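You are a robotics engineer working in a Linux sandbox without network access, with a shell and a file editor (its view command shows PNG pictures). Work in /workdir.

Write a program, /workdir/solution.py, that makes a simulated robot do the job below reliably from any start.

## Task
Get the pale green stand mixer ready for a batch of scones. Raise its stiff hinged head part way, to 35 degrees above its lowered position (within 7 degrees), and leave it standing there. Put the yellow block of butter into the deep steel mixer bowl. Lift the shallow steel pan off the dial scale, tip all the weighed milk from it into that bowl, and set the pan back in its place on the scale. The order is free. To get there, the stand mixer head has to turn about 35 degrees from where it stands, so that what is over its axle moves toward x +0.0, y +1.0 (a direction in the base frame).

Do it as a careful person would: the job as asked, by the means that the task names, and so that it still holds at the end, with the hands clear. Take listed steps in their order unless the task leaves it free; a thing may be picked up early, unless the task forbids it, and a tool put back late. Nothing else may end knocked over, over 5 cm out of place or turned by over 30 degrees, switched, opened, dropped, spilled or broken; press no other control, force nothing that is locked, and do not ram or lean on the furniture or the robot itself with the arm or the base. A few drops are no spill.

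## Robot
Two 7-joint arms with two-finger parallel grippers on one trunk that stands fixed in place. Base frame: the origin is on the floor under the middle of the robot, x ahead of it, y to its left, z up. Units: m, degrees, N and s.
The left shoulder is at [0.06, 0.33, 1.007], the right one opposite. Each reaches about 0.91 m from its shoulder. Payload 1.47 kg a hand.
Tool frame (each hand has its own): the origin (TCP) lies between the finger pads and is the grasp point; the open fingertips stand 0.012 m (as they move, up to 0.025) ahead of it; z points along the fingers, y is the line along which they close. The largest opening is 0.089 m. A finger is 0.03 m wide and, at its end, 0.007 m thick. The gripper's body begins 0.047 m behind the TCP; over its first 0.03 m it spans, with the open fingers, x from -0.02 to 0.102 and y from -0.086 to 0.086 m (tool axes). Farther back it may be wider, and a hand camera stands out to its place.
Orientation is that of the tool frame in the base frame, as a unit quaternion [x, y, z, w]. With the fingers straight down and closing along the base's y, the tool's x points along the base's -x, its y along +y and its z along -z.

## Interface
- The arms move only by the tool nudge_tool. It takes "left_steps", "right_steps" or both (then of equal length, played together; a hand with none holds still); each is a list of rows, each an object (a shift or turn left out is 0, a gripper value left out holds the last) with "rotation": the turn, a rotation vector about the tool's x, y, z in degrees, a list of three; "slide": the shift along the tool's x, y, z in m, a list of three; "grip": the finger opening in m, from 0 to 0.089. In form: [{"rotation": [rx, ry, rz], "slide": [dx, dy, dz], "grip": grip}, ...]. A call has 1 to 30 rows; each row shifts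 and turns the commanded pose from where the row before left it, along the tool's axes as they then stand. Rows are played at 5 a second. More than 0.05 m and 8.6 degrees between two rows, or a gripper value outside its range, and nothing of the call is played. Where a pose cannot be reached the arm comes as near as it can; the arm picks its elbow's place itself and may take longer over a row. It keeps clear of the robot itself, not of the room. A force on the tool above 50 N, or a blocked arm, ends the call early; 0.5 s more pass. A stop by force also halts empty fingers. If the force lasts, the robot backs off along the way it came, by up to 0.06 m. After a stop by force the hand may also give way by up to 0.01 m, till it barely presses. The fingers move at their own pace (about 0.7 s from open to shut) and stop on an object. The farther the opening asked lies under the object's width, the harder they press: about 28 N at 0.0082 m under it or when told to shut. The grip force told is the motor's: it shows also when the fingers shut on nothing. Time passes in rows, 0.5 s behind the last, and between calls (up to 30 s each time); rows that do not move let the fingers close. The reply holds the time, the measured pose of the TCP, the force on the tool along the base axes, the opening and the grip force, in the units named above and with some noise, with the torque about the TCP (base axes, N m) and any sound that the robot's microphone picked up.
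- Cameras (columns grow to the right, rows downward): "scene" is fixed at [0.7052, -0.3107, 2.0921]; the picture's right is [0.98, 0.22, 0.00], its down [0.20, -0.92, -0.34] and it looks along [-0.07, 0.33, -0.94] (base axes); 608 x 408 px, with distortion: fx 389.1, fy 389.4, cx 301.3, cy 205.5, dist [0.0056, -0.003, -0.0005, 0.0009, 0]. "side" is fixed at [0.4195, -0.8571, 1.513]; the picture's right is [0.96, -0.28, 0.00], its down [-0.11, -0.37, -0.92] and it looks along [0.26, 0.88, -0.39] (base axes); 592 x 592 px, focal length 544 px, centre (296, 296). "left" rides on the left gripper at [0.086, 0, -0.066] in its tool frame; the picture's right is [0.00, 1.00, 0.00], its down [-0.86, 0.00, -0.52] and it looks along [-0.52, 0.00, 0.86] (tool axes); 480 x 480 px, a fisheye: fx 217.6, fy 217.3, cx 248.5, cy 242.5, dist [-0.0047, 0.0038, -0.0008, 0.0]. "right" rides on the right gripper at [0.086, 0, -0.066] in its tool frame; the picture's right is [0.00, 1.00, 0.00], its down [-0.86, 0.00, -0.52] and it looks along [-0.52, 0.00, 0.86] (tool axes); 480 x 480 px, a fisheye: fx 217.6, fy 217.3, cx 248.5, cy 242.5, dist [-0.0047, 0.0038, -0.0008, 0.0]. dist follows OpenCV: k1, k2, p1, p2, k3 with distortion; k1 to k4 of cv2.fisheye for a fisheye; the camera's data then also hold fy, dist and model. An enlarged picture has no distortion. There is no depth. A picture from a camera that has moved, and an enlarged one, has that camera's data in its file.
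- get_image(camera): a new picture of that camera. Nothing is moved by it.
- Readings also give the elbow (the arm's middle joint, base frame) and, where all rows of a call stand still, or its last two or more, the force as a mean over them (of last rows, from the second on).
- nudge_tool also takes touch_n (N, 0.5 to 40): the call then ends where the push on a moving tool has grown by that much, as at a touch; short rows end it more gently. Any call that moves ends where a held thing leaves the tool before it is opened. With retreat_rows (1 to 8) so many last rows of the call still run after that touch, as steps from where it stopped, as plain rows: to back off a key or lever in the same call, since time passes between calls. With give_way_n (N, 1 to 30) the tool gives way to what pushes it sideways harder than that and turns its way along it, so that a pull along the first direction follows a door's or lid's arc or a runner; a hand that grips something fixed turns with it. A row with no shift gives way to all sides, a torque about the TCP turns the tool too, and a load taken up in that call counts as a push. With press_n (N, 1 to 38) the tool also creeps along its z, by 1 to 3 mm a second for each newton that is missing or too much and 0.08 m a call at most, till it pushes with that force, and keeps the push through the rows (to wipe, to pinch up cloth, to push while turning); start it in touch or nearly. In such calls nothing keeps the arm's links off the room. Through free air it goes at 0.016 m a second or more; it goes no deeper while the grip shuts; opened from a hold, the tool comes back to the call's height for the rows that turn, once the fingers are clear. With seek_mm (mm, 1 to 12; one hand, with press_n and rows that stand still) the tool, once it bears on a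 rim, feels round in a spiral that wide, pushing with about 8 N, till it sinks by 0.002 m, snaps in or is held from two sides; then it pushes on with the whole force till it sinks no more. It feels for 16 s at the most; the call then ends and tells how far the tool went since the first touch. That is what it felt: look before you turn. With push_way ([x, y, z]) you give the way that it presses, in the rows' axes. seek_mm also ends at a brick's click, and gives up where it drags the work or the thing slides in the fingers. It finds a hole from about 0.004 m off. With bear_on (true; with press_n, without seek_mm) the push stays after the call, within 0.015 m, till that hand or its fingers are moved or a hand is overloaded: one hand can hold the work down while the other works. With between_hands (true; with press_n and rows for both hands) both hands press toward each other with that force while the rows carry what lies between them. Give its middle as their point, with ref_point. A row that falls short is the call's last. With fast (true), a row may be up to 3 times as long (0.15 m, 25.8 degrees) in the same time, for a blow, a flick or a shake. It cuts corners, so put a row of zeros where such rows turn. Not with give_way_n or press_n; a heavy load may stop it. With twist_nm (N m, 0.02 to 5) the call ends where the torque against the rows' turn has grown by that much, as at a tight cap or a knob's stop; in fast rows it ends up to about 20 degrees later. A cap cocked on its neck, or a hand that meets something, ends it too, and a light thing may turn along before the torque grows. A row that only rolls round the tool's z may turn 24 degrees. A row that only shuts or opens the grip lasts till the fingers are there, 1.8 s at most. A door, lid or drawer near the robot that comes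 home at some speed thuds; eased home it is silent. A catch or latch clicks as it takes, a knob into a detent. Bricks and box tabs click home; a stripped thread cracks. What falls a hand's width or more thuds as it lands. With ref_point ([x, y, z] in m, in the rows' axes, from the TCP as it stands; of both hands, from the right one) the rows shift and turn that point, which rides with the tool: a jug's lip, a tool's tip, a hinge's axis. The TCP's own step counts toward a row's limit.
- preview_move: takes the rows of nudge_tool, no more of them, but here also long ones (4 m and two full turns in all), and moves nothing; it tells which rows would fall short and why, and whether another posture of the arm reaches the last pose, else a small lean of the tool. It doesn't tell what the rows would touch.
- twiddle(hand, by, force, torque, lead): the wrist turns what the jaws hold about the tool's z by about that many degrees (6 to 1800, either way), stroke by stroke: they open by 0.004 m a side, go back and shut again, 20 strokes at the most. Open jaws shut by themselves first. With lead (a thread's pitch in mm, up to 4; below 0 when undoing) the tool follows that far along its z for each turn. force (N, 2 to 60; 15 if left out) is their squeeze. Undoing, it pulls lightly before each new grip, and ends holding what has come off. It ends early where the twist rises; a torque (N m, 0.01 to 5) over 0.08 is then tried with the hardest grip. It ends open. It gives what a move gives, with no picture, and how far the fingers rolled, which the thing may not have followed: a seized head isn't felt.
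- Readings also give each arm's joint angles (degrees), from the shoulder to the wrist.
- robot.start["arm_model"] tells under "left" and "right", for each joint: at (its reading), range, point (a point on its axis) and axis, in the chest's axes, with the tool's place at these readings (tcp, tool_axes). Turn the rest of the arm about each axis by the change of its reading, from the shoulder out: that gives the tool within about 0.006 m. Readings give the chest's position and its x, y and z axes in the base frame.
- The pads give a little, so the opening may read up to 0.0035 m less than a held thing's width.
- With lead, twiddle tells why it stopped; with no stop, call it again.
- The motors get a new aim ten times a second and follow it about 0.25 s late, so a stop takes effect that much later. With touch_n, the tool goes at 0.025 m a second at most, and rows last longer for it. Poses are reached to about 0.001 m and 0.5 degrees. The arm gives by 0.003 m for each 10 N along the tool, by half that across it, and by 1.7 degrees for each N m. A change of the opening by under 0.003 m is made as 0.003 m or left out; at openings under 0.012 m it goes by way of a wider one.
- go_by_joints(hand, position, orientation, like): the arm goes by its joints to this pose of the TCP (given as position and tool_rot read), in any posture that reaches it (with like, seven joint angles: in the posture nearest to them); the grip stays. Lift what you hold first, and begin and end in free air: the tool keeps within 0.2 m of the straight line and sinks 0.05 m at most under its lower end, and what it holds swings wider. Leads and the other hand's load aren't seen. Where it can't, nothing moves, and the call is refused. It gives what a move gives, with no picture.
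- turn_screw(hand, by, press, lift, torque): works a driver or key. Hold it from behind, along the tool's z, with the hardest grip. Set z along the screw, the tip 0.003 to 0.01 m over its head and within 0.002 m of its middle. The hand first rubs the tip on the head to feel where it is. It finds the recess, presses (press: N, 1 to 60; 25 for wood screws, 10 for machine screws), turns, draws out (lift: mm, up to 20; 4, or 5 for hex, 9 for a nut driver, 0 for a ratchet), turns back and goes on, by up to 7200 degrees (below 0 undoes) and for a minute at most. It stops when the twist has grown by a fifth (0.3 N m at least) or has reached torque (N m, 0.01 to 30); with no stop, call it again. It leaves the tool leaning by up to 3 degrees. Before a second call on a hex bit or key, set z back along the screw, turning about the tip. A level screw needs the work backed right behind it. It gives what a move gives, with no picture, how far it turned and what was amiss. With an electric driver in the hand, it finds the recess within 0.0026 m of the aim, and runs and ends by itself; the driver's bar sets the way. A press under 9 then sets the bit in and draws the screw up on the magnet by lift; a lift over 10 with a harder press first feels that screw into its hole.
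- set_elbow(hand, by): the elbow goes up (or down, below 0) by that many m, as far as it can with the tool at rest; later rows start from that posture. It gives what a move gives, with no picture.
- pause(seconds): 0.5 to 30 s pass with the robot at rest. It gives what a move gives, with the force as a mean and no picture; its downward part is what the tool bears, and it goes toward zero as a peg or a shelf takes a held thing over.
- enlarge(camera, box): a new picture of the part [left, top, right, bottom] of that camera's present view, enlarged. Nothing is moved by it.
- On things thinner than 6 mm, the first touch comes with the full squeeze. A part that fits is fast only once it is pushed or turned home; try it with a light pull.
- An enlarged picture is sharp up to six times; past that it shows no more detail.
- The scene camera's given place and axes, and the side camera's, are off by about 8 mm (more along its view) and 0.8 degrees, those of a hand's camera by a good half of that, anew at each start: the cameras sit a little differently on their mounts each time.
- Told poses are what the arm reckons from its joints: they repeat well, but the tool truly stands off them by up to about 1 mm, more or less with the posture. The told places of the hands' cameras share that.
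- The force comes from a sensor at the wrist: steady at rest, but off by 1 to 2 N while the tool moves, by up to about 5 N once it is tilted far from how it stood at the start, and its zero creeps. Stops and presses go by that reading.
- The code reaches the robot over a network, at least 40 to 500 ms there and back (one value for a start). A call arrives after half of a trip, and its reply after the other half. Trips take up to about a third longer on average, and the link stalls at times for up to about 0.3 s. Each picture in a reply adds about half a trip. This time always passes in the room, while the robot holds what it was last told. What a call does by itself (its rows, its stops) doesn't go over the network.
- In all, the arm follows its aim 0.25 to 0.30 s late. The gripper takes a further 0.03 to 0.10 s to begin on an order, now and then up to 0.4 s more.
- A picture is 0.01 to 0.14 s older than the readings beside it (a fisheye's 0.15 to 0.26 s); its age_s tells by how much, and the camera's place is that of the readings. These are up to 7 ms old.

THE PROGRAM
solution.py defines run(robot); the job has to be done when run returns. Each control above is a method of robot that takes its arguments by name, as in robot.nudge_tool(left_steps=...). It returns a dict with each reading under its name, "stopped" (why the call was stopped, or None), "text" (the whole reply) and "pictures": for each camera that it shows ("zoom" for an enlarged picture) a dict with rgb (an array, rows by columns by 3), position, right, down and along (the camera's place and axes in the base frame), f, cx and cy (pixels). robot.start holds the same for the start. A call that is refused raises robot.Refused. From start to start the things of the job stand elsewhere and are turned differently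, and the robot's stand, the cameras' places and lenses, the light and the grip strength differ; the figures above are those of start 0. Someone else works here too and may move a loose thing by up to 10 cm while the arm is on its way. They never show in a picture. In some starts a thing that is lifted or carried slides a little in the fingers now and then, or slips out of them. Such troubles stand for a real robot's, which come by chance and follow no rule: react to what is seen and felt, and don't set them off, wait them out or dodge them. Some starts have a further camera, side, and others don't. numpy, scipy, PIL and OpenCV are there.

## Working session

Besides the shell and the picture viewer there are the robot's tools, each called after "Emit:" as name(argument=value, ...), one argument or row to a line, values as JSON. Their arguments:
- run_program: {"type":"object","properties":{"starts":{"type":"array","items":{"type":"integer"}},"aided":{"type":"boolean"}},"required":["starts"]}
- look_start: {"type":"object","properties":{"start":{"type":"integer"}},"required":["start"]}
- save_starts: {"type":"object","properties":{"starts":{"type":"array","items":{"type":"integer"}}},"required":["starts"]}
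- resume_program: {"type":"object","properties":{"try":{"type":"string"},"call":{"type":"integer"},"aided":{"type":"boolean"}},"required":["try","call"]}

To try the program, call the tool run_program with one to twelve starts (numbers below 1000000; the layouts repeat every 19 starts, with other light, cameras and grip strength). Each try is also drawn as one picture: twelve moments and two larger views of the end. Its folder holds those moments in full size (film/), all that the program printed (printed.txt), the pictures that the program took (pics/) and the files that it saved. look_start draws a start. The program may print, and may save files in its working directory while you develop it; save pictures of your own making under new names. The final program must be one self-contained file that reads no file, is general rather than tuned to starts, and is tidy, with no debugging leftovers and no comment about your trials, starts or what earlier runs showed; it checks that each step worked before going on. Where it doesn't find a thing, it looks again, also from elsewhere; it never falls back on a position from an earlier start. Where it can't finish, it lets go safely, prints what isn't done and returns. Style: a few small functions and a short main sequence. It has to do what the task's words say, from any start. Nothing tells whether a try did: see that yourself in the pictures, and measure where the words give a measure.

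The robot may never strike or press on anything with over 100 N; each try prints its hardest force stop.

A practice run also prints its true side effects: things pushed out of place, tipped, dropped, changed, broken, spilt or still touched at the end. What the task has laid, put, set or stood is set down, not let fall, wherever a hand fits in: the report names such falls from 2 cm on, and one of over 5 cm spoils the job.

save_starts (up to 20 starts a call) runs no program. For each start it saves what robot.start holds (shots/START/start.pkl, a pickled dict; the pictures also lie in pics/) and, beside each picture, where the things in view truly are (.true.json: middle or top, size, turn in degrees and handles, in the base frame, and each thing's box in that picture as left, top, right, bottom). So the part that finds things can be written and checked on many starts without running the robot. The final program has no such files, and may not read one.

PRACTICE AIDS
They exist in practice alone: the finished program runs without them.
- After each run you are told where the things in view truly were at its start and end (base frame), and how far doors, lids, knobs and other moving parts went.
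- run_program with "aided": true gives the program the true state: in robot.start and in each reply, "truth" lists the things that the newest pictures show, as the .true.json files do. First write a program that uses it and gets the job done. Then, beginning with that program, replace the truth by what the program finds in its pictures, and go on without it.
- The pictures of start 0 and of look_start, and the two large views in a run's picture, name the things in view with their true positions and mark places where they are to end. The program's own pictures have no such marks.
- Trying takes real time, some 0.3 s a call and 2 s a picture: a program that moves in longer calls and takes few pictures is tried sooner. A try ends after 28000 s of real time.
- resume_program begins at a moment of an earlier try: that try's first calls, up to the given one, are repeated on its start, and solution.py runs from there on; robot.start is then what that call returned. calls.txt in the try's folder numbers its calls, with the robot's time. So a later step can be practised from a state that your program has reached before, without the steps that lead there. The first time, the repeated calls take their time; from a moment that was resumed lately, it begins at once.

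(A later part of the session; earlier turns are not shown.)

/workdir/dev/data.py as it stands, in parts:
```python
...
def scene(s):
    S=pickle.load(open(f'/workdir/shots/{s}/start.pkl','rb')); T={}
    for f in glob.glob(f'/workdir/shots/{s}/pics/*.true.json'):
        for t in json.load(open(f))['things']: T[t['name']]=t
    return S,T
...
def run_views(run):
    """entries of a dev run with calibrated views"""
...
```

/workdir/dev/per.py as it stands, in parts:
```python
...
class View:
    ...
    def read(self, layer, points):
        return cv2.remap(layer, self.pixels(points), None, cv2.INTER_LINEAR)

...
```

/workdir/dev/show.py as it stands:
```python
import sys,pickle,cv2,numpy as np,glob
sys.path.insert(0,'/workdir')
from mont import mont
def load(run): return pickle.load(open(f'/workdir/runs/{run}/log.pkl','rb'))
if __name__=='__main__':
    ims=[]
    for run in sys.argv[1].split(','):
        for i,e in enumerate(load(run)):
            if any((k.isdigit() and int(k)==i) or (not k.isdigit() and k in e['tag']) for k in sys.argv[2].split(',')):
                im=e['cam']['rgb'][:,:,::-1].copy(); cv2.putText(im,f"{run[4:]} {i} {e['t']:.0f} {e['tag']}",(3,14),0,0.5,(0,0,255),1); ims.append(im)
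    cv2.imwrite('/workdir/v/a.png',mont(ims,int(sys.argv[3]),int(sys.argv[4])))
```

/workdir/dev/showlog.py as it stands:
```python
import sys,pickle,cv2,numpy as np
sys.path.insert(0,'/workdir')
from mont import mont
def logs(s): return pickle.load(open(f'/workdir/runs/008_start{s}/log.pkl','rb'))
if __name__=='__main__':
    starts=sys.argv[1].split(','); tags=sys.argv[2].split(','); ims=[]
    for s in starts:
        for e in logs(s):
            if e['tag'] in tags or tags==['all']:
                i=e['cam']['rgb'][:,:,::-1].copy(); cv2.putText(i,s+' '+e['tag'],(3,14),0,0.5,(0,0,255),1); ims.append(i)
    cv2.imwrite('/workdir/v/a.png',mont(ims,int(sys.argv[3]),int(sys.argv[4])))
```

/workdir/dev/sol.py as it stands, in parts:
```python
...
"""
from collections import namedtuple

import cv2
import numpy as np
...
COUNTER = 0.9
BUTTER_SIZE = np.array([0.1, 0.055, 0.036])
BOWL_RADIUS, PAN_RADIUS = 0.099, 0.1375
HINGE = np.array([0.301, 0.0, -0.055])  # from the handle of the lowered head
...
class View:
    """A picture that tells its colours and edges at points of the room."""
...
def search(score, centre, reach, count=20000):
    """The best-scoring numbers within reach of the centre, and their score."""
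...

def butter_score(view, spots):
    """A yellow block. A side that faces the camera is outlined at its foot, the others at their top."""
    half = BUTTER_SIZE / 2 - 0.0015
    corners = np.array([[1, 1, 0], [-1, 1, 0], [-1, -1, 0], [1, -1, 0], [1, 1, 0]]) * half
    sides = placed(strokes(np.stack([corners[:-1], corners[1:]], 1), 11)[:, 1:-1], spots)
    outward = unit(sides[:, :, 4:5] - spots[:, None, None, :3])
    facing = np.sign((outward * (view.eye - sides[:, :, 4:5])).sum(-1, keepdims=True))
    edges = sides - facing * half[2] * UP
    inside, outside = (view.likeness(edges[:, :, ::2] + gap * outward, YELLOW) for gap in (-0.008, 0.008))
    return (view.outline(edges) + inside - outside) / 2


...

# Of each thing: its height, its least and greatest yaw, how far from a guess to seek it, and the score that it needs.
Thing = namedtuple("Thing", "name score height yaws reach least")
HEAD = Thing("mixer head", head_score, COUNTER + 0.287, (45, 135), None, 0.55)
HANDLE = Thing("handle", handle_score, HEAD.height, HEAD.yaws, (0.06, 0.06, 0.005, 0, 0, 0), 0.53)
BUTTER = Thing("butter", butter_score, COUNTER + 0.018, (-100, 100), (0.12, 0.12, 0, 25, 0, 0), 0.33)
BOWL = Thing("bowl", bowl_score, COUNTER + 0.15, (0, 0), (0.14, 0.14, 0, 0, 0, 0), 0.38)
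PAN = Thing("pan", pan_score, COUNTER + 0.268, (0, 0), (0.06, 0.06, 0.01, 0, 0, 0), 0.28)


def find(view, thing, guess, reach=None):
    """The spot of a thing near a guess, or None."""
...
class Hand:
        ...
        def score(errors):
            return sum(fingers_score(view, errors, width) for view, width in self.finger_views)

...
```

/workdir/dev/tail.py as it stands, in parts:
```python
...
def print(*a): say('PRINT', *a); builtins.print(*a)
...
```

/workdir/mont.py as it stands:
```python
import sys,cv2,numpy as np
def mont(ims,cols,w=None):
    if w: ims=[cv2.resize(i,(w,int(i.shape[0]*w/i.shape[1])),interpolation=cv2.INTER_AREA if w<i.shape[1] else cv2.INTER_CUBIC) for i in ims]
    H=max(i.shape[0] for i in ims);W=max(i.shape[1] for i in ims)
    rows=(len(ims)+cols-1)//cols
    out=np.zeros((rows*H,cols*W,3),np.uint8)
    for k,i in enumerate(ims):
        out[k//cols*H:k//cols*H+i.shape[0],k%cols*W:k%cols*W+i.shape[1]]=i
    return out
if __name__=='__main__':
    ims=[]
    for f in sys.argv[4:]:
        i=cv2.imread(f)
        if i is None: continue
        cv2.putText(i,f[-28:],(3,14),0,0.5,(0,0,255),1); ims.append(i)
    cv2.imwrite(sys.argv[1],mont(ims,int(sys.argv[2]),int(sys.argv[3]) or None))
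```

View /workdir/v/b.png

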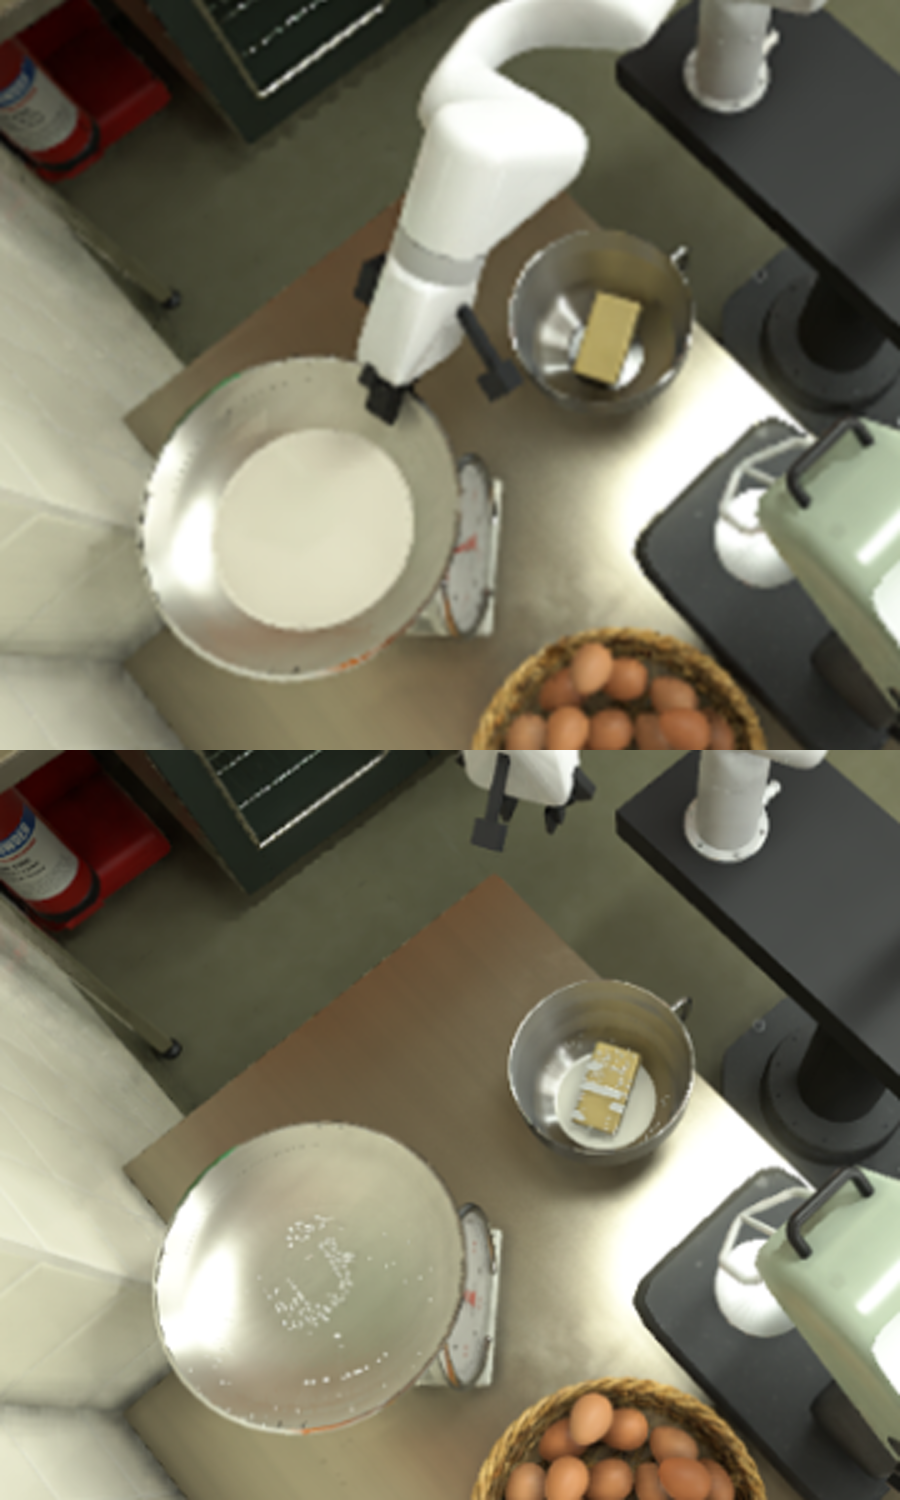

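```bash
cd /workdir; python3 dev/show.py 026_start1 18,19,20,21,22,23 3 560
```

```text
(no output)
```

View /workdir/v/a.png

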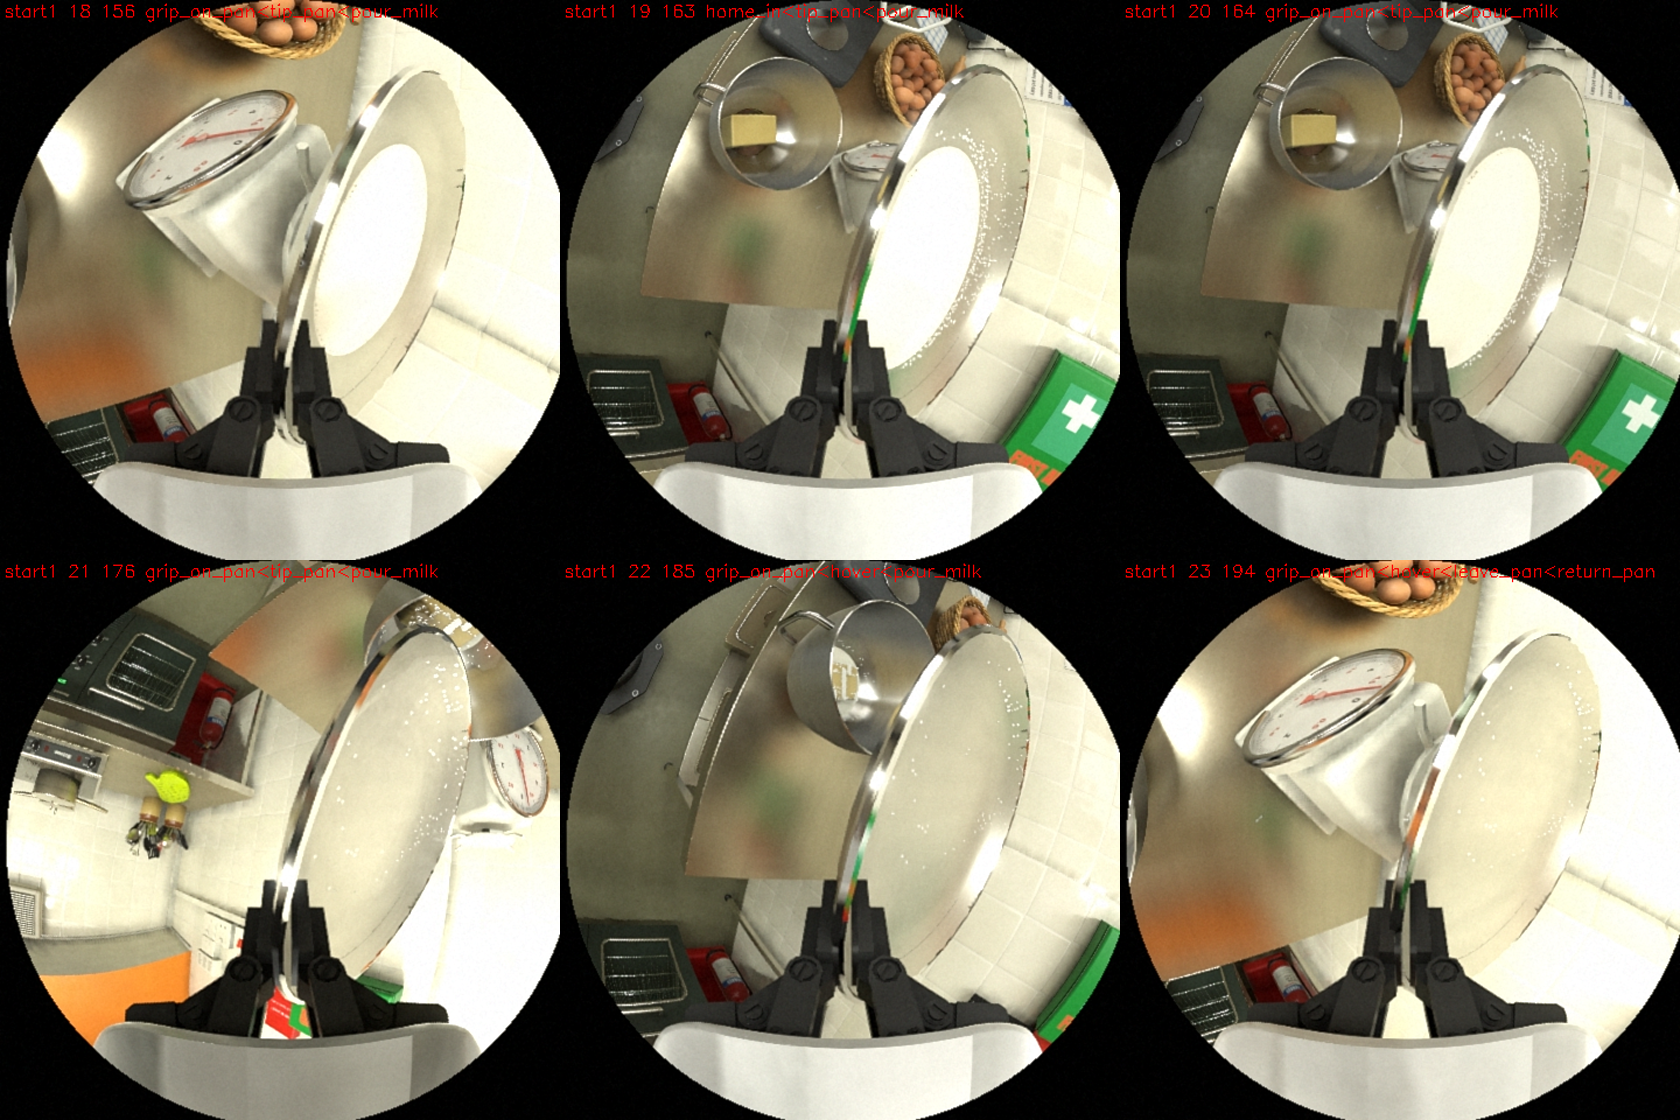

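```bash
cd /workdir; awk '$1>80 && $1<135' runs/026_start76/out.txt | cut -c1-200; echo; grep -E "pinch_softly|rise<take" runs/026_start9/out.txt | cut -c1-260
```

```text
  86.4   ** butter world [ 0.726 -0.314  0.918] -> [ 0.821 -0.318  0.918] yaw 33.0 tilt 0 tcp [ 0.722 -0.316  0.967]
  86.4    home_in<take_butter<put_butter 4  at [0.7219, -0.316, 0.9667] F [-0.5, -0.1, 0.3] w 0.0888 0.0 q [12, 43, -20, 57, 14, 81, -36]   
  87.5 SEE find<home_in<take_butter<put_butter butter [ 0.822 -0.317  0.918 32.247  0.     0.   ] err [ 1.5  1.1  0.  -0.8] score 0.62
  91.1    home_in<take_butter<put_butter 13  at [0.72, -0.3171, 1.1261] F [-0.7, -0.3, 0.3] w 0.0888 0.1 q [12, 32, -20, 52, 12, 84, -35]   
  92.2 SEE find<home_in<take_butter<put_butter butter [ 0.824 -0.317  0.918 32.417  0.     0.   ] err [ 3.2  0.6  0.  -0.6] score 0.84
  95.2    home_in<take_butter<put_butter 10  at [0.8156, -0.3231, 1.1357] F [-0.6, -0.4, 0.3] w 0.0888 0.0 q [10, 38, -18, 50, 14, 60, -38]   
  96.3 SEE find<home_in<take_butter<put_butter butter [ 0.825 -0.315  0.918 33.029  0.     0.   ] err [3.5 2.9 0.  0. ] score 0.79
 103.7    home_in<take_butter<put_butter 4  at [0.8162, -0.32, 0.979] F [-0.5, -0.3, 0.3] w 0.0888 0.0 q [10, 48, -19, 54, 16, 60, -38]   
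 104.8 SEE find<home_in<take_butter<put_butter butter [ 0.824 -0.315  0.918 32.521  0.     0.   ] err [ 2.9  2.5  0.  -0.5] score 0.59
 107.6    home_in<take_butter<put_butter 1  at [0.8154, -0.3215, 0.9378] F [-0.5, -0.2, 0.2] w 0.0888 0.0 q [10, 51, -18, 54, 16, 60, -38]   
 108.7 SEE find<home_in<take_butter<put_butter butter [ 0.824 -0.316  0.918 32.33   0.     0.   ] err [ 2.9  2.5  0.  -0.7] score 0.56
 110.8    pinch_softly<take_butter<put_butter 3 0.0634 at [0.8154, -0.3214, 0.938] F [-0.7, -0.2, 0.1] w 0.0628 0.1 q [10, 51, -18, 54, 16, 60, -38]   
 112.0    pinch_softly<take_butter<put_butter 3 0.060300000000000006 at [0.8152, -0.3211, 0.9381] F [-1.1, 0.5, 0.5] w 0.06 0.2 q [10, 51, -18, 54, 16, 60, -38]   
 113.2    pinch_softly<take_butter<put_butter 3 0.0572 at [0.8152, -0.3212, 0.9382] F [-0.7, -0.1, 0.5] w 0.0576 1.0 q [10, 51, -18, 54, 16, 60, -38]   
 114.7    pinch_softly<take_butter<put_butter 3 0.0541 at [0.8152, -0.3212, 0.9386] F [-1.2, -0.2, 1.1] w 0.0555 4.7 q [10, 51, -18, 54, 16, 60, -38]   
 116.1    pinch_softly<take_butter<put_butter 3 0.051000000000000004 at [0.8157, -0.3214, 0.939] F [0.5, -0.3, 2.5] w 0.054 11.8 q [10, 51, -18, 53, 16, 60, -38]   
 120.7    rise<take_butter<put_butter 14  at [0.8145, -0.3218, 1.1488] F [-0.5, -0.6, -1.9] w 0.0532 7.5 q [13, 35, -21, 56, 16, 55, -40]   
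 126.9    home_in<lay_in_bowl<put_butter 28  at [0.5198, 0.0116, 1.1589] F [-0.4, 0.0, -1.9] w 0.0532 7.9 q [44, 22, -12, 58, 5, 97, -2]   
 128.0 SEE find<home_in<lay_in_bowl<put_butter bowl [0.547 0.028 1.05  0.    0.    0.   ] err [0.6 0.4 0.  0. ] score 0.52
 131.6    home_in<lay_in_bowl<put_butter 2  at [0.529, 0.0142, 1.0946] F [-0.6, -0.1, -1.8] w 0.0532 7.4 q [47, 24, -15, 64, 6, 92, -4]   
 132.7 SEE find<home_in<lay_in_bowl<put_butter bowl [0.546 0.029 1.05  0.    0.    0.   ] err [-0.1  1.7  0.   0. ] score 0.53

  91.3    pinch_softly<take_butter<put_butter 3 0.0634 at [0.5703, -0.3252, 0.9269] F [-0.1, -0.1, 0.0] w 0.0627 0.1 q [25, 11, -26, 112, 6, 58, -87]   
  92.5    pinch_softly<take_butter<put_butter 3 0.060300000000000006 at [0.5703, -0.3252, 0.9269] F [-0.2, 0.0, -0.1] w 0.06 0.1 q [25, 11, -26, 112, 6, 58, -87]   
  93.7    pinch_softly<take_butter<put_butter 3 0.0572 at [0.5703, -0.3252, 0.9269] F [-0.2, 0.0, 0.0] w 0.0566 0.0 q [25, 11, -26, 112, 6, 58, -87]   
  94.9    pinch_softly<take_butter<put_butter 3 0.0541 at [0.5702, -0.3252, 0.927] F [-0.6, 0.0, 0.2] w 0.0543 0.6 q [25, 11, -26, 112, 6, 58, -87]   
  96.6    pinch_softly<take_butter<put_butter 3 0.051000000000000004 at [0.57, -0.3252, 0.9271] F [-0.3, -0.2, 0.1] w 0.0528 0.0 q [25, 10, -26, 112, 6, 58, -87] stopped in row 3 (right hand): the held thing left the tool; the commanded pose is now the measure
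  99.1    pinch_softly<take_butter<put_butter 3 0.06061250000000001 at [0.5702, -0.325, 0.9274] F [-0.3, -0.2, -0.1] w 0.0608 0.1 q [25, 10, -26, 112, 6, 58, -87]   
 100.3    pinch_softly<take_butter<put_butter 3 0.05751250000000001 at [0.5702, -0.325, 0.9274] F [-0.2, -0.2, -0.2] w 0.0581 0.1 q [25, 10, -26, 112, 6, 58, -87]   
 101.5    pinch_softly<take_butter<put_butter 3 0.0544125 at [0.5702, -0.325, 0.9274] F [-0.1, -0.3, -0.2] w 0.054 0.0 q [25, 10, -26, 112, 6, 58, -87]   
 102.7    pinch_softly<take_butter<put_butter 3 0.051312500000000004 at [0.5702, -0.325, 0.9274] F [-0.3, -0.3, 0.0] w 0.0517 1.9 q [25, 10, -26, 112, 6, 58, -87]   
 104.7    pinch_softly<take_butter<put_butter 3 0.048212500000000005 at [0.5703, -0.325, 0.9277] F [-0.4, -0.2, 2.2] w 0.0498 6.7 q [25, 10, -26, 112, 6, 58, -87]   
 109.1    rise<take_butter<put_butter 14  at [0.5701, -0.3253, 1.1488] F [-0.1, 0.0, -2.3] w 0.0498 5.8 q [22, 10, -25, 75, 4, 96, -86]   
```

```bash
cd /workdir; grep -H -E "left the tool" runs/0*/out.txt | cut -c1-200; echo; grep -H "\*\* butter in hand" runs/0*/out.txt | cut -c1-170 | grep -v "tcp \[.* 0.9[0-9]*\]" 
```

```text
runs/008_start11/out.txt:STOPPED stopped in row 1 (right hand): the held thing left the tool; the commanded pose is now the measured one
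runs/008_start14/out.txt:STOPPED stopped in row 1 (right hand): the held thing left the tool; the commanded pose is now the measured one
runs/008_start14/out.txt:STOPPED stopped in row 1 (right hand): the held thing left the tool; the commanded pose is now the measured one
runs/008_start15/out.txt:STOPPED stopped in row 1 (right hand): the held thing left the tool; the commanded pose is now the measured one
runs/008_start15/out.txt:STOPPED stopped in row 1 (right hand): the held thing left the tool; the commanded pose is now the measured one
runs/008_start15/out.txt:STOPPED stopped in row 5 (right hand): the held thing left the tool; the commanded pose is now the measured one
runs/008_start17/out.txt:STOPPED stopped in row 1 (right hand): the held thing left the tool; the commanded pose is now the measured one
runs/008_start18/out.txt:STOPPED stopped in row 1 (right hand): the held thing left the tool; the commanded pose is now the measured one
runs/008_start5/out.txt:STOPPED stopped in row 1 (right hand): the held thing left the tool; the commanded pose is now the measured one
runs/008_start7/out.txt:STOPPED stopped in row 1 (right hand): the held thing left the tool; the commanded pose is now the measured one
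runs/008_start8/out.txt:STOPPED stopped in row 1 (right hand): the held thing left the tool; the commanded pose is now the measured one
runs/008_start8/out.txt:STOPPED stopped in row 2 (right hand): the held thing left the tool; the commanded pose is now the measured one
runs/012_start1/out.txt:  86.2    rise<take_butter<put_butter 14  at [0.7029, -0.3911, 1.0457] F [0.1, 0.5, -0.5] w 0.0503 0.1 q [7, 36, -22, 57, 13, 86, -32] stopped in row 8 (right hand): the held t
runs/012_start1/out.txt:  86.2 TROUBLE rise<take_butter<put_butter stopped in row 8 (right hand): the held thing left the tool; the commanded pose is now the measured one
runs/013_start15/out.txt:  88.5    take_butter<put_butter 3 0.051 at [0.5064, -0.3329, 0.9261] F [-0.1, -0.6, 0.2] w 0.0525 0.1 q [21, -2, -21, 126, -1, 56, -49] stopped in row 3 (right hand): the hel
runs/013_start6/out.txt:  95.1    rise<take_butter<put_butter 14  at [0.6508, -0.2812, 1.0749] F [-0.2, 0.5, -0.2] w 0.0501 0.0 q [18, 27, -20, 65, 8, 90, 34] stopped in row 9 (right hand): the held t
runs/013_start6/out.txt:  95.1 TROUBLE rise<take_butter<put_butter stopped in row 9 (right hand): the held thing left the tool; the commanded pose is now the measured one
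runs/014_start15/out.txt: 120.8     3 0.052 at [0.5366, -0.3734, 0.9263] F [0.3, -0.1, 0.5] w 0.0616 0.1 q [15, 4, -20, 120, 2, 56, -59] stopped in row 3 (right hand): the held thing left the tool; th
runs/014_start15/out.txt: 122.5 EXP 0.0520 (0.0616, 0.1, 'stopped in row 3 (right hand): the held thing left the tool; the commanded pose is now the measured one') 0.0528 3.7 (array([12.4,  0.8,  8.8]
runs/014_start15/out.txt: 137.3     3 0.0515 at [0.5356, -0.373, 0.9252] F [0.0, -0.1, 0.6] w 0.0536 0.1 q [14, 4, -20, 120, 2, 56, -59] stopped in row 3 (right hand): the held thing left the tool; th
runs/014_start15/out.txt: 139.0 EXP 0.0515 (0.0536, 0.1, 'stopped in row 3 (right hand): the held thing left the tool; the commanded pose is now the measured one') 0.0511 1.3 (array([13. ,  0.5,  7.5]
runs/014_start8/out.txt:  75.0     1  at [0.7202, -0.2703, 0.9275] F [-0.4, 0.6, 2.6] w 0.0536 2.9 q [17, 44, -21, 62, 15, 76, 100] stopped in row 1 (right hand): the held thing left the tool; the com
runs/015_start15/out.txt:  51.9     3 0.0525 at [0.5061, -0.3332, 0.926] F [-0.2, 0.0, 0.1] w 0.0532 0.0 q [21, -2, -21, 126, -1, 55, -48] stopped in row 3 (right hand): the held thing left the tool; 
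runs/015_start15/out.txt:  92.4     3 0.051 at [0.5061, -0.3333, 0.9257] F [0.0, -0.1, 0.6] w 0.0511 0.1 q [21, -2, -21, 126, -1, 55, -48] stopped in row 3 (right hand): the held thing left the tool; 
runs/015_start17/out.txt: 116.1     3 0.053099999999999994 at [0.4811, -0.2001, 0.9257] F [-0.2, 0.2, 0.2] w 0.0527 0.3 q [25, -3, -8, 127, 0, 55, -2] stopped in row 3 (right hand): the held thing lef
runs/015_start26/out.txt:  68.0     3 0.052 at [0.4388, -0.2826, 0.9265] F [-0.1, 0.3, 0.8] w 0.0528 2.7 q [30, -15, -22, 139, -7, 56, -57] stopped in row 3 (right hand): the held thing left the tool;
runs/015_start4/out.txt:  66.8     3 0.052 at [0.7092, -0.3124, 0.9254] F [0.4, 0.1, 0.0] w 0.0531 3.7 q [13, 40, -18, 69, 12, 73, -45] stopped in row 3 (right hand): the held thing left the tool; the
runs/015_start4/out.txt:  74.2     3 0.052 at [0.709, -0.3125, 0.9251] F [0.6, -0.4, -0.5] w 0.052 0.6 q [13, 40, -18, 69, 12, 73, -45] stopped in row 3 (right hand): the held thing left the tool; the
runs/015_start4/out.txt: 110.0     3 0.050499999999999996 at [0.709, -0.3125, 0.9255] F [0.4, -0.1, -0.3] w 0.0512 1.3 q [13, 40, -18, 69, 12, 73, -45] stopped in row 3 (right hand): the held thing le
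runs/015_start4/out.txt: 131.6     3 0.049999999999999996 at [0.7087, -0.3124, 0.9258] F [0.2, -0.1, -0.2] w 0.0509 0.8 q [13, 40, -18, 69, 12, 73, -45] stopped in row 3 (right hand): the held thing l
runs/016_start1/out.txt: 112.0    set_down<lay_in_bowl<put_butter 7  at [0.5022, -0.0985, 0.9515] F [-0.1, 0.1, -2.3] w 0.0529 3.6 q [38, 7, -11, 112, 1, 62, -1] stopped in row 7 (right hand): the hel
runs/016_start15/out.txt:  87.9    pinch_softly<take_butter<put_butter 3 0.053 at [0.5085, -0.3297, 0.926] F [-0.3, 0.1, 0.6] w 0.0528 0.3 q [21, -2, -21, 126, -1, 56, -48] stopped in row 3 (right han
runs/016_start15/out.txt: 124.8    set_down<lay_in_bowl<put_butter 7  at [0.5008, -0.0787, 0.9485] F [1.9, 0.7, 0.9] w 0.0508 3.7 q [32, 8, -3, 110, 0, 62, 0] stopped in row 7 (right hand): the held t
runs/016_start18/out.txt:  91.8    pinch_softly<take_butter<put_butter 3 0.0523 at [0.5123, -0.2114, 0.9258] F [-0.3, 0.0, -0.1] w 0.0529 0.7 q [20, 2, -6, 122, 0, 56, 46] stopped in row 3 (right hand
runs/016_start18/out.txt:  97.5    pinch_softly<take_butter<put_butter 3 0.0516 at [0.5122, -0.2114, 0.9259] F [0.2, 0.4, -0.1] w 0.0515 0.0 q [20, 2, -6, 122, 0, 56, 46] stopped in row 3 (right hand)
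runs/016_start18/out.txt: 108.4    pinch_softly<take_butter<put_butter 3 0.0502 at [0.5121, -0.2113, 0.9264] F [0.3, 0.2, -1.2] w 0.0513 2.2 q [20, 2, -6, 121, 0, 56, 46] stopped in row 3 (right hand)
runs/016_start4/out.txt:  94.2    rise<take_butter<put_butter 14  at [0.7139, -0.3082, 1.0521] F [-0.3, 0.1, -0.3] w 0.052 0.1 q [12, 36, -18, 55, 11, 85, -43] stopped in row 8 (right hand): the held 
runs/016_start4/out.txt:  94.2 TROUBLE rise<take_butter<put_butter stopped in row 8 (right hand): the held thing left the tool; the commanded pose is now the measured one
runs/016_start4/out.txt: 135.1    pinch_softly<take_butter<put_butter 3 0.053 at [0.7105, -0.3101, 0.9252] F [0.2, -0.1, -0.1] w 0.0552 0.1 q [12, 40, -16, 68, 10, 73, -45] stopped in row 3 (right han
runs/016_start4/out.txt: 146.8    pinch_softly<take_butter<put_butter 3 0.0516 at [0.7106, -0.3102, 0.9247] F [0.1, 0.0, -0.1] w 0.0541 0.0 q [12, 40, -16, 68, 10, 73, -45] stopped in row 3 (right han
runs/016_start4/out.txt: 164.2    pinch_softly<take_butter<put_butter 3 0.049499999999999995 at [0.7106, -0.3104, 0.9249] F [0.0, 0.0, -0.2] w 0.0504 2.8 q [12, 40, -16, 68, 10, 73, -45] stopped in ro
runs/016_start4/out.txt: 170.2    pinch_softly<take_butter<put_butter 3 0.048799999999999996 at [0.7106, -0.3104, 0.9251] F [-0.2, -0.1, 0.6] w 0.0499 3.8 q [12, 40, -16, 68, 10, 73, -45] stopped in r
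runs/016_start4/out.txt: 174.2    rise<take_butter<put_butter 14  at [0.7105, -0.3103, 1.1013] F [0.1, 0.0, -0.5] w 0.0483 0.1 q [11, 31, -15, 56, 8, 83, -44] stopped in row 10 (right hand): the held 
runs/016_start4/out.txt: 174.2 TROUBLE rise<take_butter<put_butter stopped in row 10 (right hand): the held thing left the tool; the commanded pose is now the measured one
runs/016_start4/out.txt: 232.4    pinch_softly<take_butter<put_butter 3 0.0509 at [0.6929, -0.334, 0.9257] F [0.4, -0.1, -0.1] w 0.0509 0.1 q [10, 35, -15, 76, 9, 70, -36] stopped in row 3 (right hand
runs/016_start4/out.txt: 244.1    pinch_softly<take_butter<put_butter 3 0.049499999999999995 at [0.693, -0.334, 0.9249] F [0.4, 0.2, -0.1] w 0.052 0.0 q [10, 35, -15, 76, 9, 70, -36] stopped in row 3 
runs/016_start4/out.txt: 274.4    set_down<lay_in_bowl<put_butter 7  at [0.4865, -0.0255, 0.9471] F [1.9, -0.4, 1.8] w 0.0496 3.2 q [35, 11, 1, 107, 0, 62, 0] stopped in row 7 (right hand): the held t
runs/017_start15/out.txt:  88.9     3 0.0535 at [0.5468, -0.3642, 0.9257] F [0.0, -0.3, 0.6] w 0.0553 0.1 q [16, 6, -21, 117, 2, 57, -55] stopped in row 3 (right hand): the held thing left the tool; t
runs/017_start15/out.txt: 263.3     3 0.05169999999999999 at [0.5463, -0.3639, 0.9427] F [-0.4, 0.0, 1.2] w 0.0522 0.1 q [15, 5, -20, 115, 2, 60, -54] stopped in row 3 (right hand): the held thing lef
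runs/017_start15/out.txt: 316.7     3 0.05049999999999998 at [0.5466, -0.3645, 0.9255] F [-0.6, 0.4, 0.6] w 0.0504 0.0 q [15, 6, -19, 117, 2, 57, -54] stopped in row 3 (right hand): the held thing lef
runs/017_start15/out.txt: 351.2     3 0.049299999999999976 at [0.5462, -0.3642, 0.9248] F [-0.8, 0.0, 1.4] w 0.0493 0.0 q [14, 6, -19, 117, 3, 57, -55] stopped in row 3 (right hand): the held thing le
runs/017_start18/out.txt:  93.2     3 0.0535 at [0.4594, -0.2813, 0.9425] F [-0.2, 0.4, 0.2] w 0.0531 0.1 q [19, -11, -12, 133, -3, 58, 39] stopped in row 3 (right hand): the held thing left the tool;
runs/017_start18/out.txt: 229.7     3 0.05229999999999999 at [0.4591, -0.281, 0.9257] F [0.4, 0.4, 0.5] w 0.0524 0.4 q [18, -10, -11, 135, -2, 55, 39] stopped in row 3 (right hand): the held thing lef
runs/017_start18/out.txt: 297.3     3 0.051099999999999986 at [0.4595, -0.2819, 0.9266] F [-0.2, 0.4, 0.1] w 0.0513 0.0 q [18, -10, -10, 134, -2, 56, 39] stopped in row 3 (right hand): the held thing 
runs/017_start18/out.txt: 329.0     3 0.05049999999999998 at [0.4599, -0.2812, 0.9269] F [-0.8, 0.3, 0.2] w 0.0513 2.0 q [18, -10, -10, 135, -2, 55, 38] stopped in row 3 (right hand): the held thing l
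runs/017_start18/out.txt: 352.9     3 0.05049999999999998 at [0.4591, -0.2806, 0.9428] F [-0.1, 0.2, 0.0] w 0.0529 0.1 q [18, -11, -10, 133, -2, 58, 39] stopped in row 3 (right hand): the held thing l
runs/017_start18/out.txt: 383.4     3 0.04989999999999998 at [0.4597, -0.2817, 0.9261] F [0.0, 0.4, 0.3] w 0.0504 0.5 q [17, -10, -10, 134, -2, 56, 38] stopped in row 3 (right hand): the held thing le
runs/017_start4/out.txt:  70.1     3 0.0541 at [0.7856, -0.2957, 0.9274] F [1.2, 0.8, 1.1] w 0.0547 10.4 q [11, 50, -16, 53, 14, 68, -45] stopped in row 3 (right hand): the held thing left the tool; t
runs/017_start4/out.txt:  77.8     3 0.0541 at [0.7863, -0.2957, 0.9274] F [-0.3, -0.1, 0.6] w 0.0552 7.1 q [11, 51, -16, 53, 14, 68, -45] stopped in row 3 (right hand): the held thing left the tool; 
runs/017_start4/out.txt:  78.7     3 0.051000000000000004 at [0.7859, -0.2958, 0.9279] F [-0.6, 0.1, 0.7] w 0.0536 8.3 q [10, 51, -16, 52, 14, 68, -45] stopped in row 1 (right hand): the held thing le
runs/017_start4/out.txt:  87.4     3 0.0541 at [0.786, -0.2941, 0.9276] F [0.9, 0.2, 1.1] w 0.0552 3.6 q [11, 50, -16, 55, 14, 66, -45] stopped in row 3 (right hand): the held thing left the tool; the
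runs/017_start4/out.txt: 106.3     3 0.0541 at [0.7863, -0.2955, 0.9276] F [0.7, -1.1, 2.2] w 0.0552 2.2 q [11, 50, -16, 54, 13, 66, -45] stopped in row 3 (right hand): the held thing left the tool; t
runs/017_start4/out.txt: 116.5     3 0.051000000000000004 at [0.783, -0.2942, 0.943] F [0.6, 0.5, 0.0] w 0.0515 1.2 q [11, 48, -16, 54, 13, 68, -44] stopped in row 3 (right hand): the held thing left 
runs/017_start4/out.txt: 134.4     3 0.051000000000000004 at [0.7863, -0.2953, 0.9277] F [1.0, 0.3, 1.2] w 0.0525 3.1 q [10, 50, -15, 54, 13, 67, -45] stopped in row 3 (right hand): the held thing lef
runs/017_start4/out.txt: 154.6     3 0.051000000000000004 at [0.7842, -0.2938, 0.9416] F [1.1, 0.1, 0.3] w 0.0515 1.2 q [10, 49, -15, 54, 13, 68, -45] stopped in row 3 (right hand): the held thing lef
runs/017_start4/out.txt: 172.9     3 0.051000000000000004 at [0.7838, -0.2936, 0.9425] F [0.1, 0.0, 0.2] w 0.0531 0.0 q [11, 48, -15, 54, 12, 67, -44] stopped in row 3 (right hand): the held thing lef
runs/017_start4/out.txt: 261.9     3 0.051000000000000004 at [0.7823, -0.2946, 0.9413] F [0.3, 0.3, -0.2] w 0.0512 2.0 q [11, 48, -14, 56, 11, 66, -44] stopped in row 3 (right hand): the held thing le
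runs/017_start4/out.txt: 377.9     3 0.0498 at [0.7854, -0.294, 0.9282] F [0.4, 0.4, 1.6] w 0.0512 4.4 q [9, 50, -13, 54, 11, 67, -44] stopped in row 3 (right hand): the held thing left the tool; the 
runs/026_start28/out.txt: 153.3    put_butter 19  at [0.5587, -0.2816, 1.1223] F [0.8, 0.0, -0.3] w 0.0509 0.1 q [22, 6, -18, 84, 2, 90, -70] stopped in row 14 (right hand): the held thing left the to
runs/026_start28/out.txt: 153.3 TROUBLE put_butter stopped in row 14 (right hand): the held thing left the tool; the commanded pose is now the measured one
runs/026_start9/out.txt:  96.6    pinch_softly<take_butter<put_butter 3 0.051000000000000004 at [0.57, -0.3252, 0.9271] F [-0.3, -0.2, 0.1] w 0.0528 0.0 q [25, 10, -26, 112, 6, 58, -87] stopped in row

runs/012_start1/out.txt: 138.6   ** butter in hand [ 0.016 -0.001  0.008] -> [ 0.016 -0.     0.015] yaw -152.0 tilt 3 tcp [ 0.501 -0.099  1.095]
runs/012_start14/out.txt:  91.0   ** butter in hand [ 0.016 -0.     0.008] -> [ 0.016 -0.     0.015] yaw -147.0 tilt 4 tcp [ 0.466 -0.067  1.16 ]
runs/013_start11/out.txt:  82.9   ** butter in hand [ 0.013 -0.001  0.008] -> [0.013 0.    0.016] yaw -78.0 tilt 4 tcp [ 0.359 -0.115  1.15 ]
runs/013_start4/out.txt:  93.7   ** butter in hand [ 0.015 -0.     0.009] -> [ 0.015 -0.     0.015] yaw 40.0 tilt 14 tcp [ 0.71  -0.312  1.15 ]
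runs/013_start4/out.txt:  99.3   ** butter in hand [ 0.015 -0.     0.015] -> [ 0.013 -0.     0.02 ] yaw 36.0 tilt 5 tcp [ 0.487 -0.019  1.158]
runs/018_start28/out.txt: 111.1   ** butter in hand [0.009 0.    0.01 ] -> [0.009 0.    0.015] yaw 84.0 tilt 1 tcp [ 0.571 -0.327  1.149]
runs/018_start32/out.txt:  92.5   ** butter in hand [ 0.008 -0.001  0.01 ] -> [0.009 0.    0.015] yaw -152.0 tilt 2 tcp [ 0.545 -0.073  1.16 ]
runs/018_start4/out.txt: 115.1   ** butter in hand [ 0.009 -0.     0.013] -> [ 0.011 -0.001  0.016] yaw 35.0 tilt 15 tcp [ 0.486 -0.026  0.96 ]
runs/026_start28/out.txt:  98.4   ** butter in hand [0.009 0.    0.01 ] -> [ 0.01  -0.     0.036] yaw 83.0 tilt 0 tcp [ 0.571 -0.326  1.149]
runs/026_start28/out.txt: 117.8   ** butter in hand [ 0.003 -0.001  0.044] -> [-0.006 -0.     0.049] yaw 32.0 tilt 43 tcp [ 0.507 -0.065  1.149]
```

```bash
cd /workdir; cat dev/data.py; cat dev/t20.py; nproc
```

```text
import sys,time,glob,json,os; sys.path.insert(0,'/workdir/dev')
from showlog import *
from sol import *
np.set_printoptions(precision=1,suppress=True,linewidth=220)
STARTS=[0,1,5,7,8,11,14,15,17,18]
def scene(s):
    S=pickle.load(open(f'/workdir/shots/{s}/start.pkl','rb')); T={}
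    for f in glob.glob(f'/workdir/shots/{s}/pics/*.true.json'):
        for t in json.load(open(f))['things']: T[t['name']]=t
    return S,T
def hand_views(s):
    L=logs(s); out={}; err={}
    for h,tags in(('L',['L0','L1']),('R',['R0','R1'])):
        vs=[(View(e['cam']),e['w']) for e in L if e['tag'] in tags]
        err[h]=search(lambda t:np.mean([fingers_score(v,t,w) for v,w in vs],0),0,[.016,.016,.028],6000)[0]
    for e in L:
        e['view']=View(e['cam'],err[e['tag'][0]]) if e['tag'][0] in 'LR' else View(e['cam']); out[e['tag']]=e
    return out
def draw(view,lines,k=3,box=None,col=(0,0,255)):
    im=cv2.resize(view.lens['rgb'][:,:,::-1],None,fx=k,fy=k,interpolation=cv2.INTER_CUBIC)
    uv=(view.pixels(lines.reshape(1,-1,3))[0]+.5)*k
    for u in uv: cv2.circle(im,(int(u[0]),int(u[1])),max(1,int(k*.6)),col,-1)
    if box:
        c=uv.mean(0).astype(int); x0=int(np.clip(c[0]-box,0,im.shape[1]-2*box)); y0=int(np.clip(c[1]-box,0,im.shape[0]-2*box)); im=im[y0:y0+2*box,x0:x0+2*box]
    return im
def bowlc(T):
    b=T['mixer bowl']; c=np.array(b['centre']); a=np.radians(b['yaw']); return np.array([c[0]-0.0185*np.cos(a),c[1]-0.0185*np.sin(a),1.05])
def second(f,centre,reach,best,far):
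    g=lambda t: f(t)-(np.linalg.norm(t[:,:2]-best[:2],axis=1)<far)
    return search(g,centre,reach,30000)[1]
import re
def run_views(run):
    """entries of a dev run with calibrated views"""
    L=pickle.load(open(f'/workdir/runs/{run}/log.pkl','rb'))
    cal={}
    for e in L:
        c=e['cam']
        if c.get('model')=='fisheye':
            e['side']='left' if np.linalg.norm(np.array(c['position'])-e['r']['left_position'])<np.linalg.norm(np.array(c['position'])-e['r']['right_position']) else 'right'
            for n,x,sc in e.get('fits',[]):
                if n is None and len(x)==3: cal[e['side']]=x
            e['pose']=frame(*e['r'][e['side']+'_position']); e['pose'][:3,:3]=Rotation.from_quat(e['r'][e['side']+'_tool_rot']).as_matrix()
            e['err']=cal.get(e['side'],np.zeros(3))
        else: e['side']='scene'; e['err']=np.zeros(3)
    return L
from data import *
from multiprocessing import Pool
def truth(T,th):
    if th is HEAD:
        h=T['stand mixer head']; b=np.cross(h['axis'],UP); return np.r_[h['handles'][0],np.degrees(np.arctan2(b[1],b[0])),0,0]
    if th is BOWL: return np.r_[bowlc(T),0,0,0]
    t=T['butter' if th is BUTTER else 'scale pan']; return np.r_[t['centre'][:2],th.height,t['yaw']*(th is BUTTER),0,0]
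def job(s):
    S,T=scene(s); v=View(S['pictures'][CAM]) if CAM in S['pictures'] else None; o=[]
    if v is None: return s,None
    for th in THINGS:
        tr=truth(T,th); middle,reach=np.array([0.65,0,th.height,np.mean(th.yaws),0,0]),(0.4,0.6,0,np.ptp(th.yaws)/2,0,0)
        f=lambda t:th.score(v,t)
        x,sc=search(f,middle,reach,32000)
        x1,s1=search(f,tr,(.03,.03,0,5 if th.yaws[1] else 0,0,0),2000)
        s2=search(lambda t:f(t)-(np.linalg.norm(t[:,:2]-x1[:2],axis=1)<.06),middle,reach,32000)[1]
        o.append((np.linalg.norm(x[:2]-tr[:2])*1e3,sc,s1,s2))
    return s,o
CAM=sys.argv[1]; THINGS=[globals()[n] for n in sys.argv[2].split(',')]
if __name__=='__main__':
    cv2.setNumThreads(1)
    R=[r for r in Pool(2).map(job,range(int(sys.argv[3]))) if r[1]]
    A=np.array([r[1] for r in R]); ids=np.array([r[0] for r in R]); np.set_printoptions(precision=2)
    for k,th in enumerate(THINGS):
        a=A[:,k]; print(th.name,'n',len(a),'err>35',[(int(i),int(e),round(s,2),round(t,2)) for i,(e,s,t,_) in zip(ids,a) if e>35],'max ok err %.0f'%a[a[:,0]<=35,0].max())
        o=np.argsort(a[:,2])[:6]; print('  low true',ids[o],a[o,2]); o=np.argsort(-a[:,3])[:6]; print('  high false',ids[o],a[o,3])
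2
```

```bash
cd /workdir; cp dev/sol.py dev/sol_026.py; python3 - <<'P'
s=open('dev/sol.py').read()
def rep(a,b):
    global s
    assert s.count(a)==1,(s.count(a),a); s=s.replace(a,b)
rep("from collections import namedtuple\n","from collections import namedtuple\nfrom functools import partial\n")
rep("BUTTER_SIZE = np.array([0.1, 0.055, 0.036])\n","BUTTER_SIZES = (0.1, 0.055, 0.036), (0.1, 0.036, 0.055), (0.055, 0.036, 0.1)  # lying flat, on its side, on its end\n")
rep("def butter_score(view, spots):","def butter_score(size, view, spots):")
rep("half = BUTTER_SIZE / 2 - 0.0015","half = np.array(size) / 2 - 0.0015")
rep('''# Of each thing: its height, its least and greatest yaw, how far from a guess to seek it, and the score that it needs.
Thing = namedtuple("Thing", "name score height yaws reach least")
''','''# Of each thing: its height, its least and greatest yaw, how far from a guess to seek it, and the score that it needs.
Thing = namedtuple("Thing", "name score height yaws reach least size", defaults=[None])
''')
rep('''BUTTER = Thing("butter", butter_score, COUNTER + 0.018, (-100, 100), (0.12, 0.12, 0, 25, 0, 0), 0.33)
''','')
rep('''(0.06, 0.06, 0.01, 0, 0, 0), 0.28)
''','''(0.06, 0.06, 0.01, 0, 0, 0), 0.28)
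BLOCKS = [Thing("butter", partial(butter_score, size), COUNTER + size[2] / 2, (-100, 100), (0.12, 0.12, 0, 25, 0, 0),
                0.33, size) for size in BUTTER_SIZES]
''')
open('dev/sol.py','w').write(s)
P
cat > dev/t22.py <<'P'
from data import *
from multiprocessing import Pool
def best(v,th):
    return search(lambda t:th.score(v,t),np.array([0.65,0,th.height,0,0,0]),(0.4,0.6,0,100,0,0),32000)
def job(s):
    S,T=scene(s); v=View(S['pictures']['scene']); c=np.array(T['butter']['centre']); o=[]
    for th in BLOCKS:
        x,sc=best(v,th); f=search(lambda t:th.score(v,t)-(np.linalg.norm(t[:,:2]-c[:2],axis=1)<.1),np.array([0.65,0,th.height,0,0,0]),(0.4,0.6,0,100,0,0),32000)[1]
        o.append((sc,np.linalg.norm(x[:2]-c[:2])*1e3,f))
    return o
if __name__=='__main__':
    cv2.setNumThreads(1); np.set_printoptions(precision=2)
    A=np.array(Pool(2).map(job,range(79)))
    for k in (1,2):
        d=A[:,0,0]-A[:,k,0]; o=np.argsort(d)[:8]; print('margin vs',k,o,d[o],'max false',np.sort(A[:,k,2])[-5:])
    for e in run_views('026_start28'):
        if 150<e['t']<175 and 'locate' in e['tag']:
            v=View(e['cam'],e['err']); r=[best(v,th) for th in BLOCKS]
            print(round(e['t']),e['side'],[(x[:4].round(3).tolist(),round(float(s),2)) for x,s in r])
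P
cd dev; time python3 t22.py
```

```text
margin vs 1 [63 56 75 59 49 11  6  2] [-0.11 -0.08 -0.07 -0.06 -0.06 -0.05 -0.05 -0.05] max false [0.28 0.29 0.29 0.31 0.32]
margin vs 2 [50 33 34 12 45 32 72 52] [-0.08  0.    0.01  0.03  0.03  0.06  0.07  0.13] max false [0.26 0.26 0.26 0.27 0.29]
153 scene [([0.54, -0.255, 0.918, 66.945], 0.38), ([0.541, -0.289, 0.928, -30.199], 0.43), ([0.53, -0.269, 0.95, -20.081], 0.63)]
153 scene [([0.541, -0.254, 0.918, 67.773], 0.38), ([0.542, -0.288, 0.928, -28.783], 0.44), ([0.53, -0.269, 0.95, -19.935], 0.63)]
159 scene [([0.541, -0.254, 0.918, 66.716], 0.34), ([0.547, -0.289, 0.928, -23.966], 0.42), ([0.53, -0.269, 0.95, -21.163], 0.62)]
161 right [([0.562, -0.247, 0.918, -18.77], 0.43), ([0.55, -0.241, 0.928, -20.709], 0.35), ([0.536, -0.255, 0.95, -29.448], 0.66)]
166 scene [([0.51, 0.281, 0.918, 93.833], 0.24), ([0.534, -0.321, 0.928, 78.66], 0.31), ([0.542, -0.263, 0.95, 79.229], 0.4)]
167 right [([0.535, -0.264, 0.918, 70.619], 0.34), ([0.537, -0.298, 0.928, -34.12], 0.33), ([0.535, -0.257, 0.95, -23.749], 0.64)]
171 scene [([0.513, -0.308, 0.918, 58.804], 0.35), ([0.546, -0.289, 0.928, -24.844], 0.43), ([0.53, -0.269, 0.95, -20.602], 0.62)]
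173 right [([0.533, -0.251, 0.918, -29.199], 0.42), ([0.557, -0.267, 0.928, -29.543], 0.44), ([0.535, -0.258, 0.95, -26.859], 0.82)]
173 scene [([0.513, -0.308, 0.918, 58.265], 0.35), ([0.511, -0.272, 0.928, -23.165], 0.42), ([0.53, -0.269, 0.95, -22.057], 0.62)]
173 scene [([0.513, -0.308, 0.918, 59.18], 0.35), ([0.511, -0.272, 0.928, -22.01], 0.42), ([0.53, -0.269, 0.95, -20.261], 0.62)]
real	1m52.171s
user	3m9.152s
sys	0m12.379s
```

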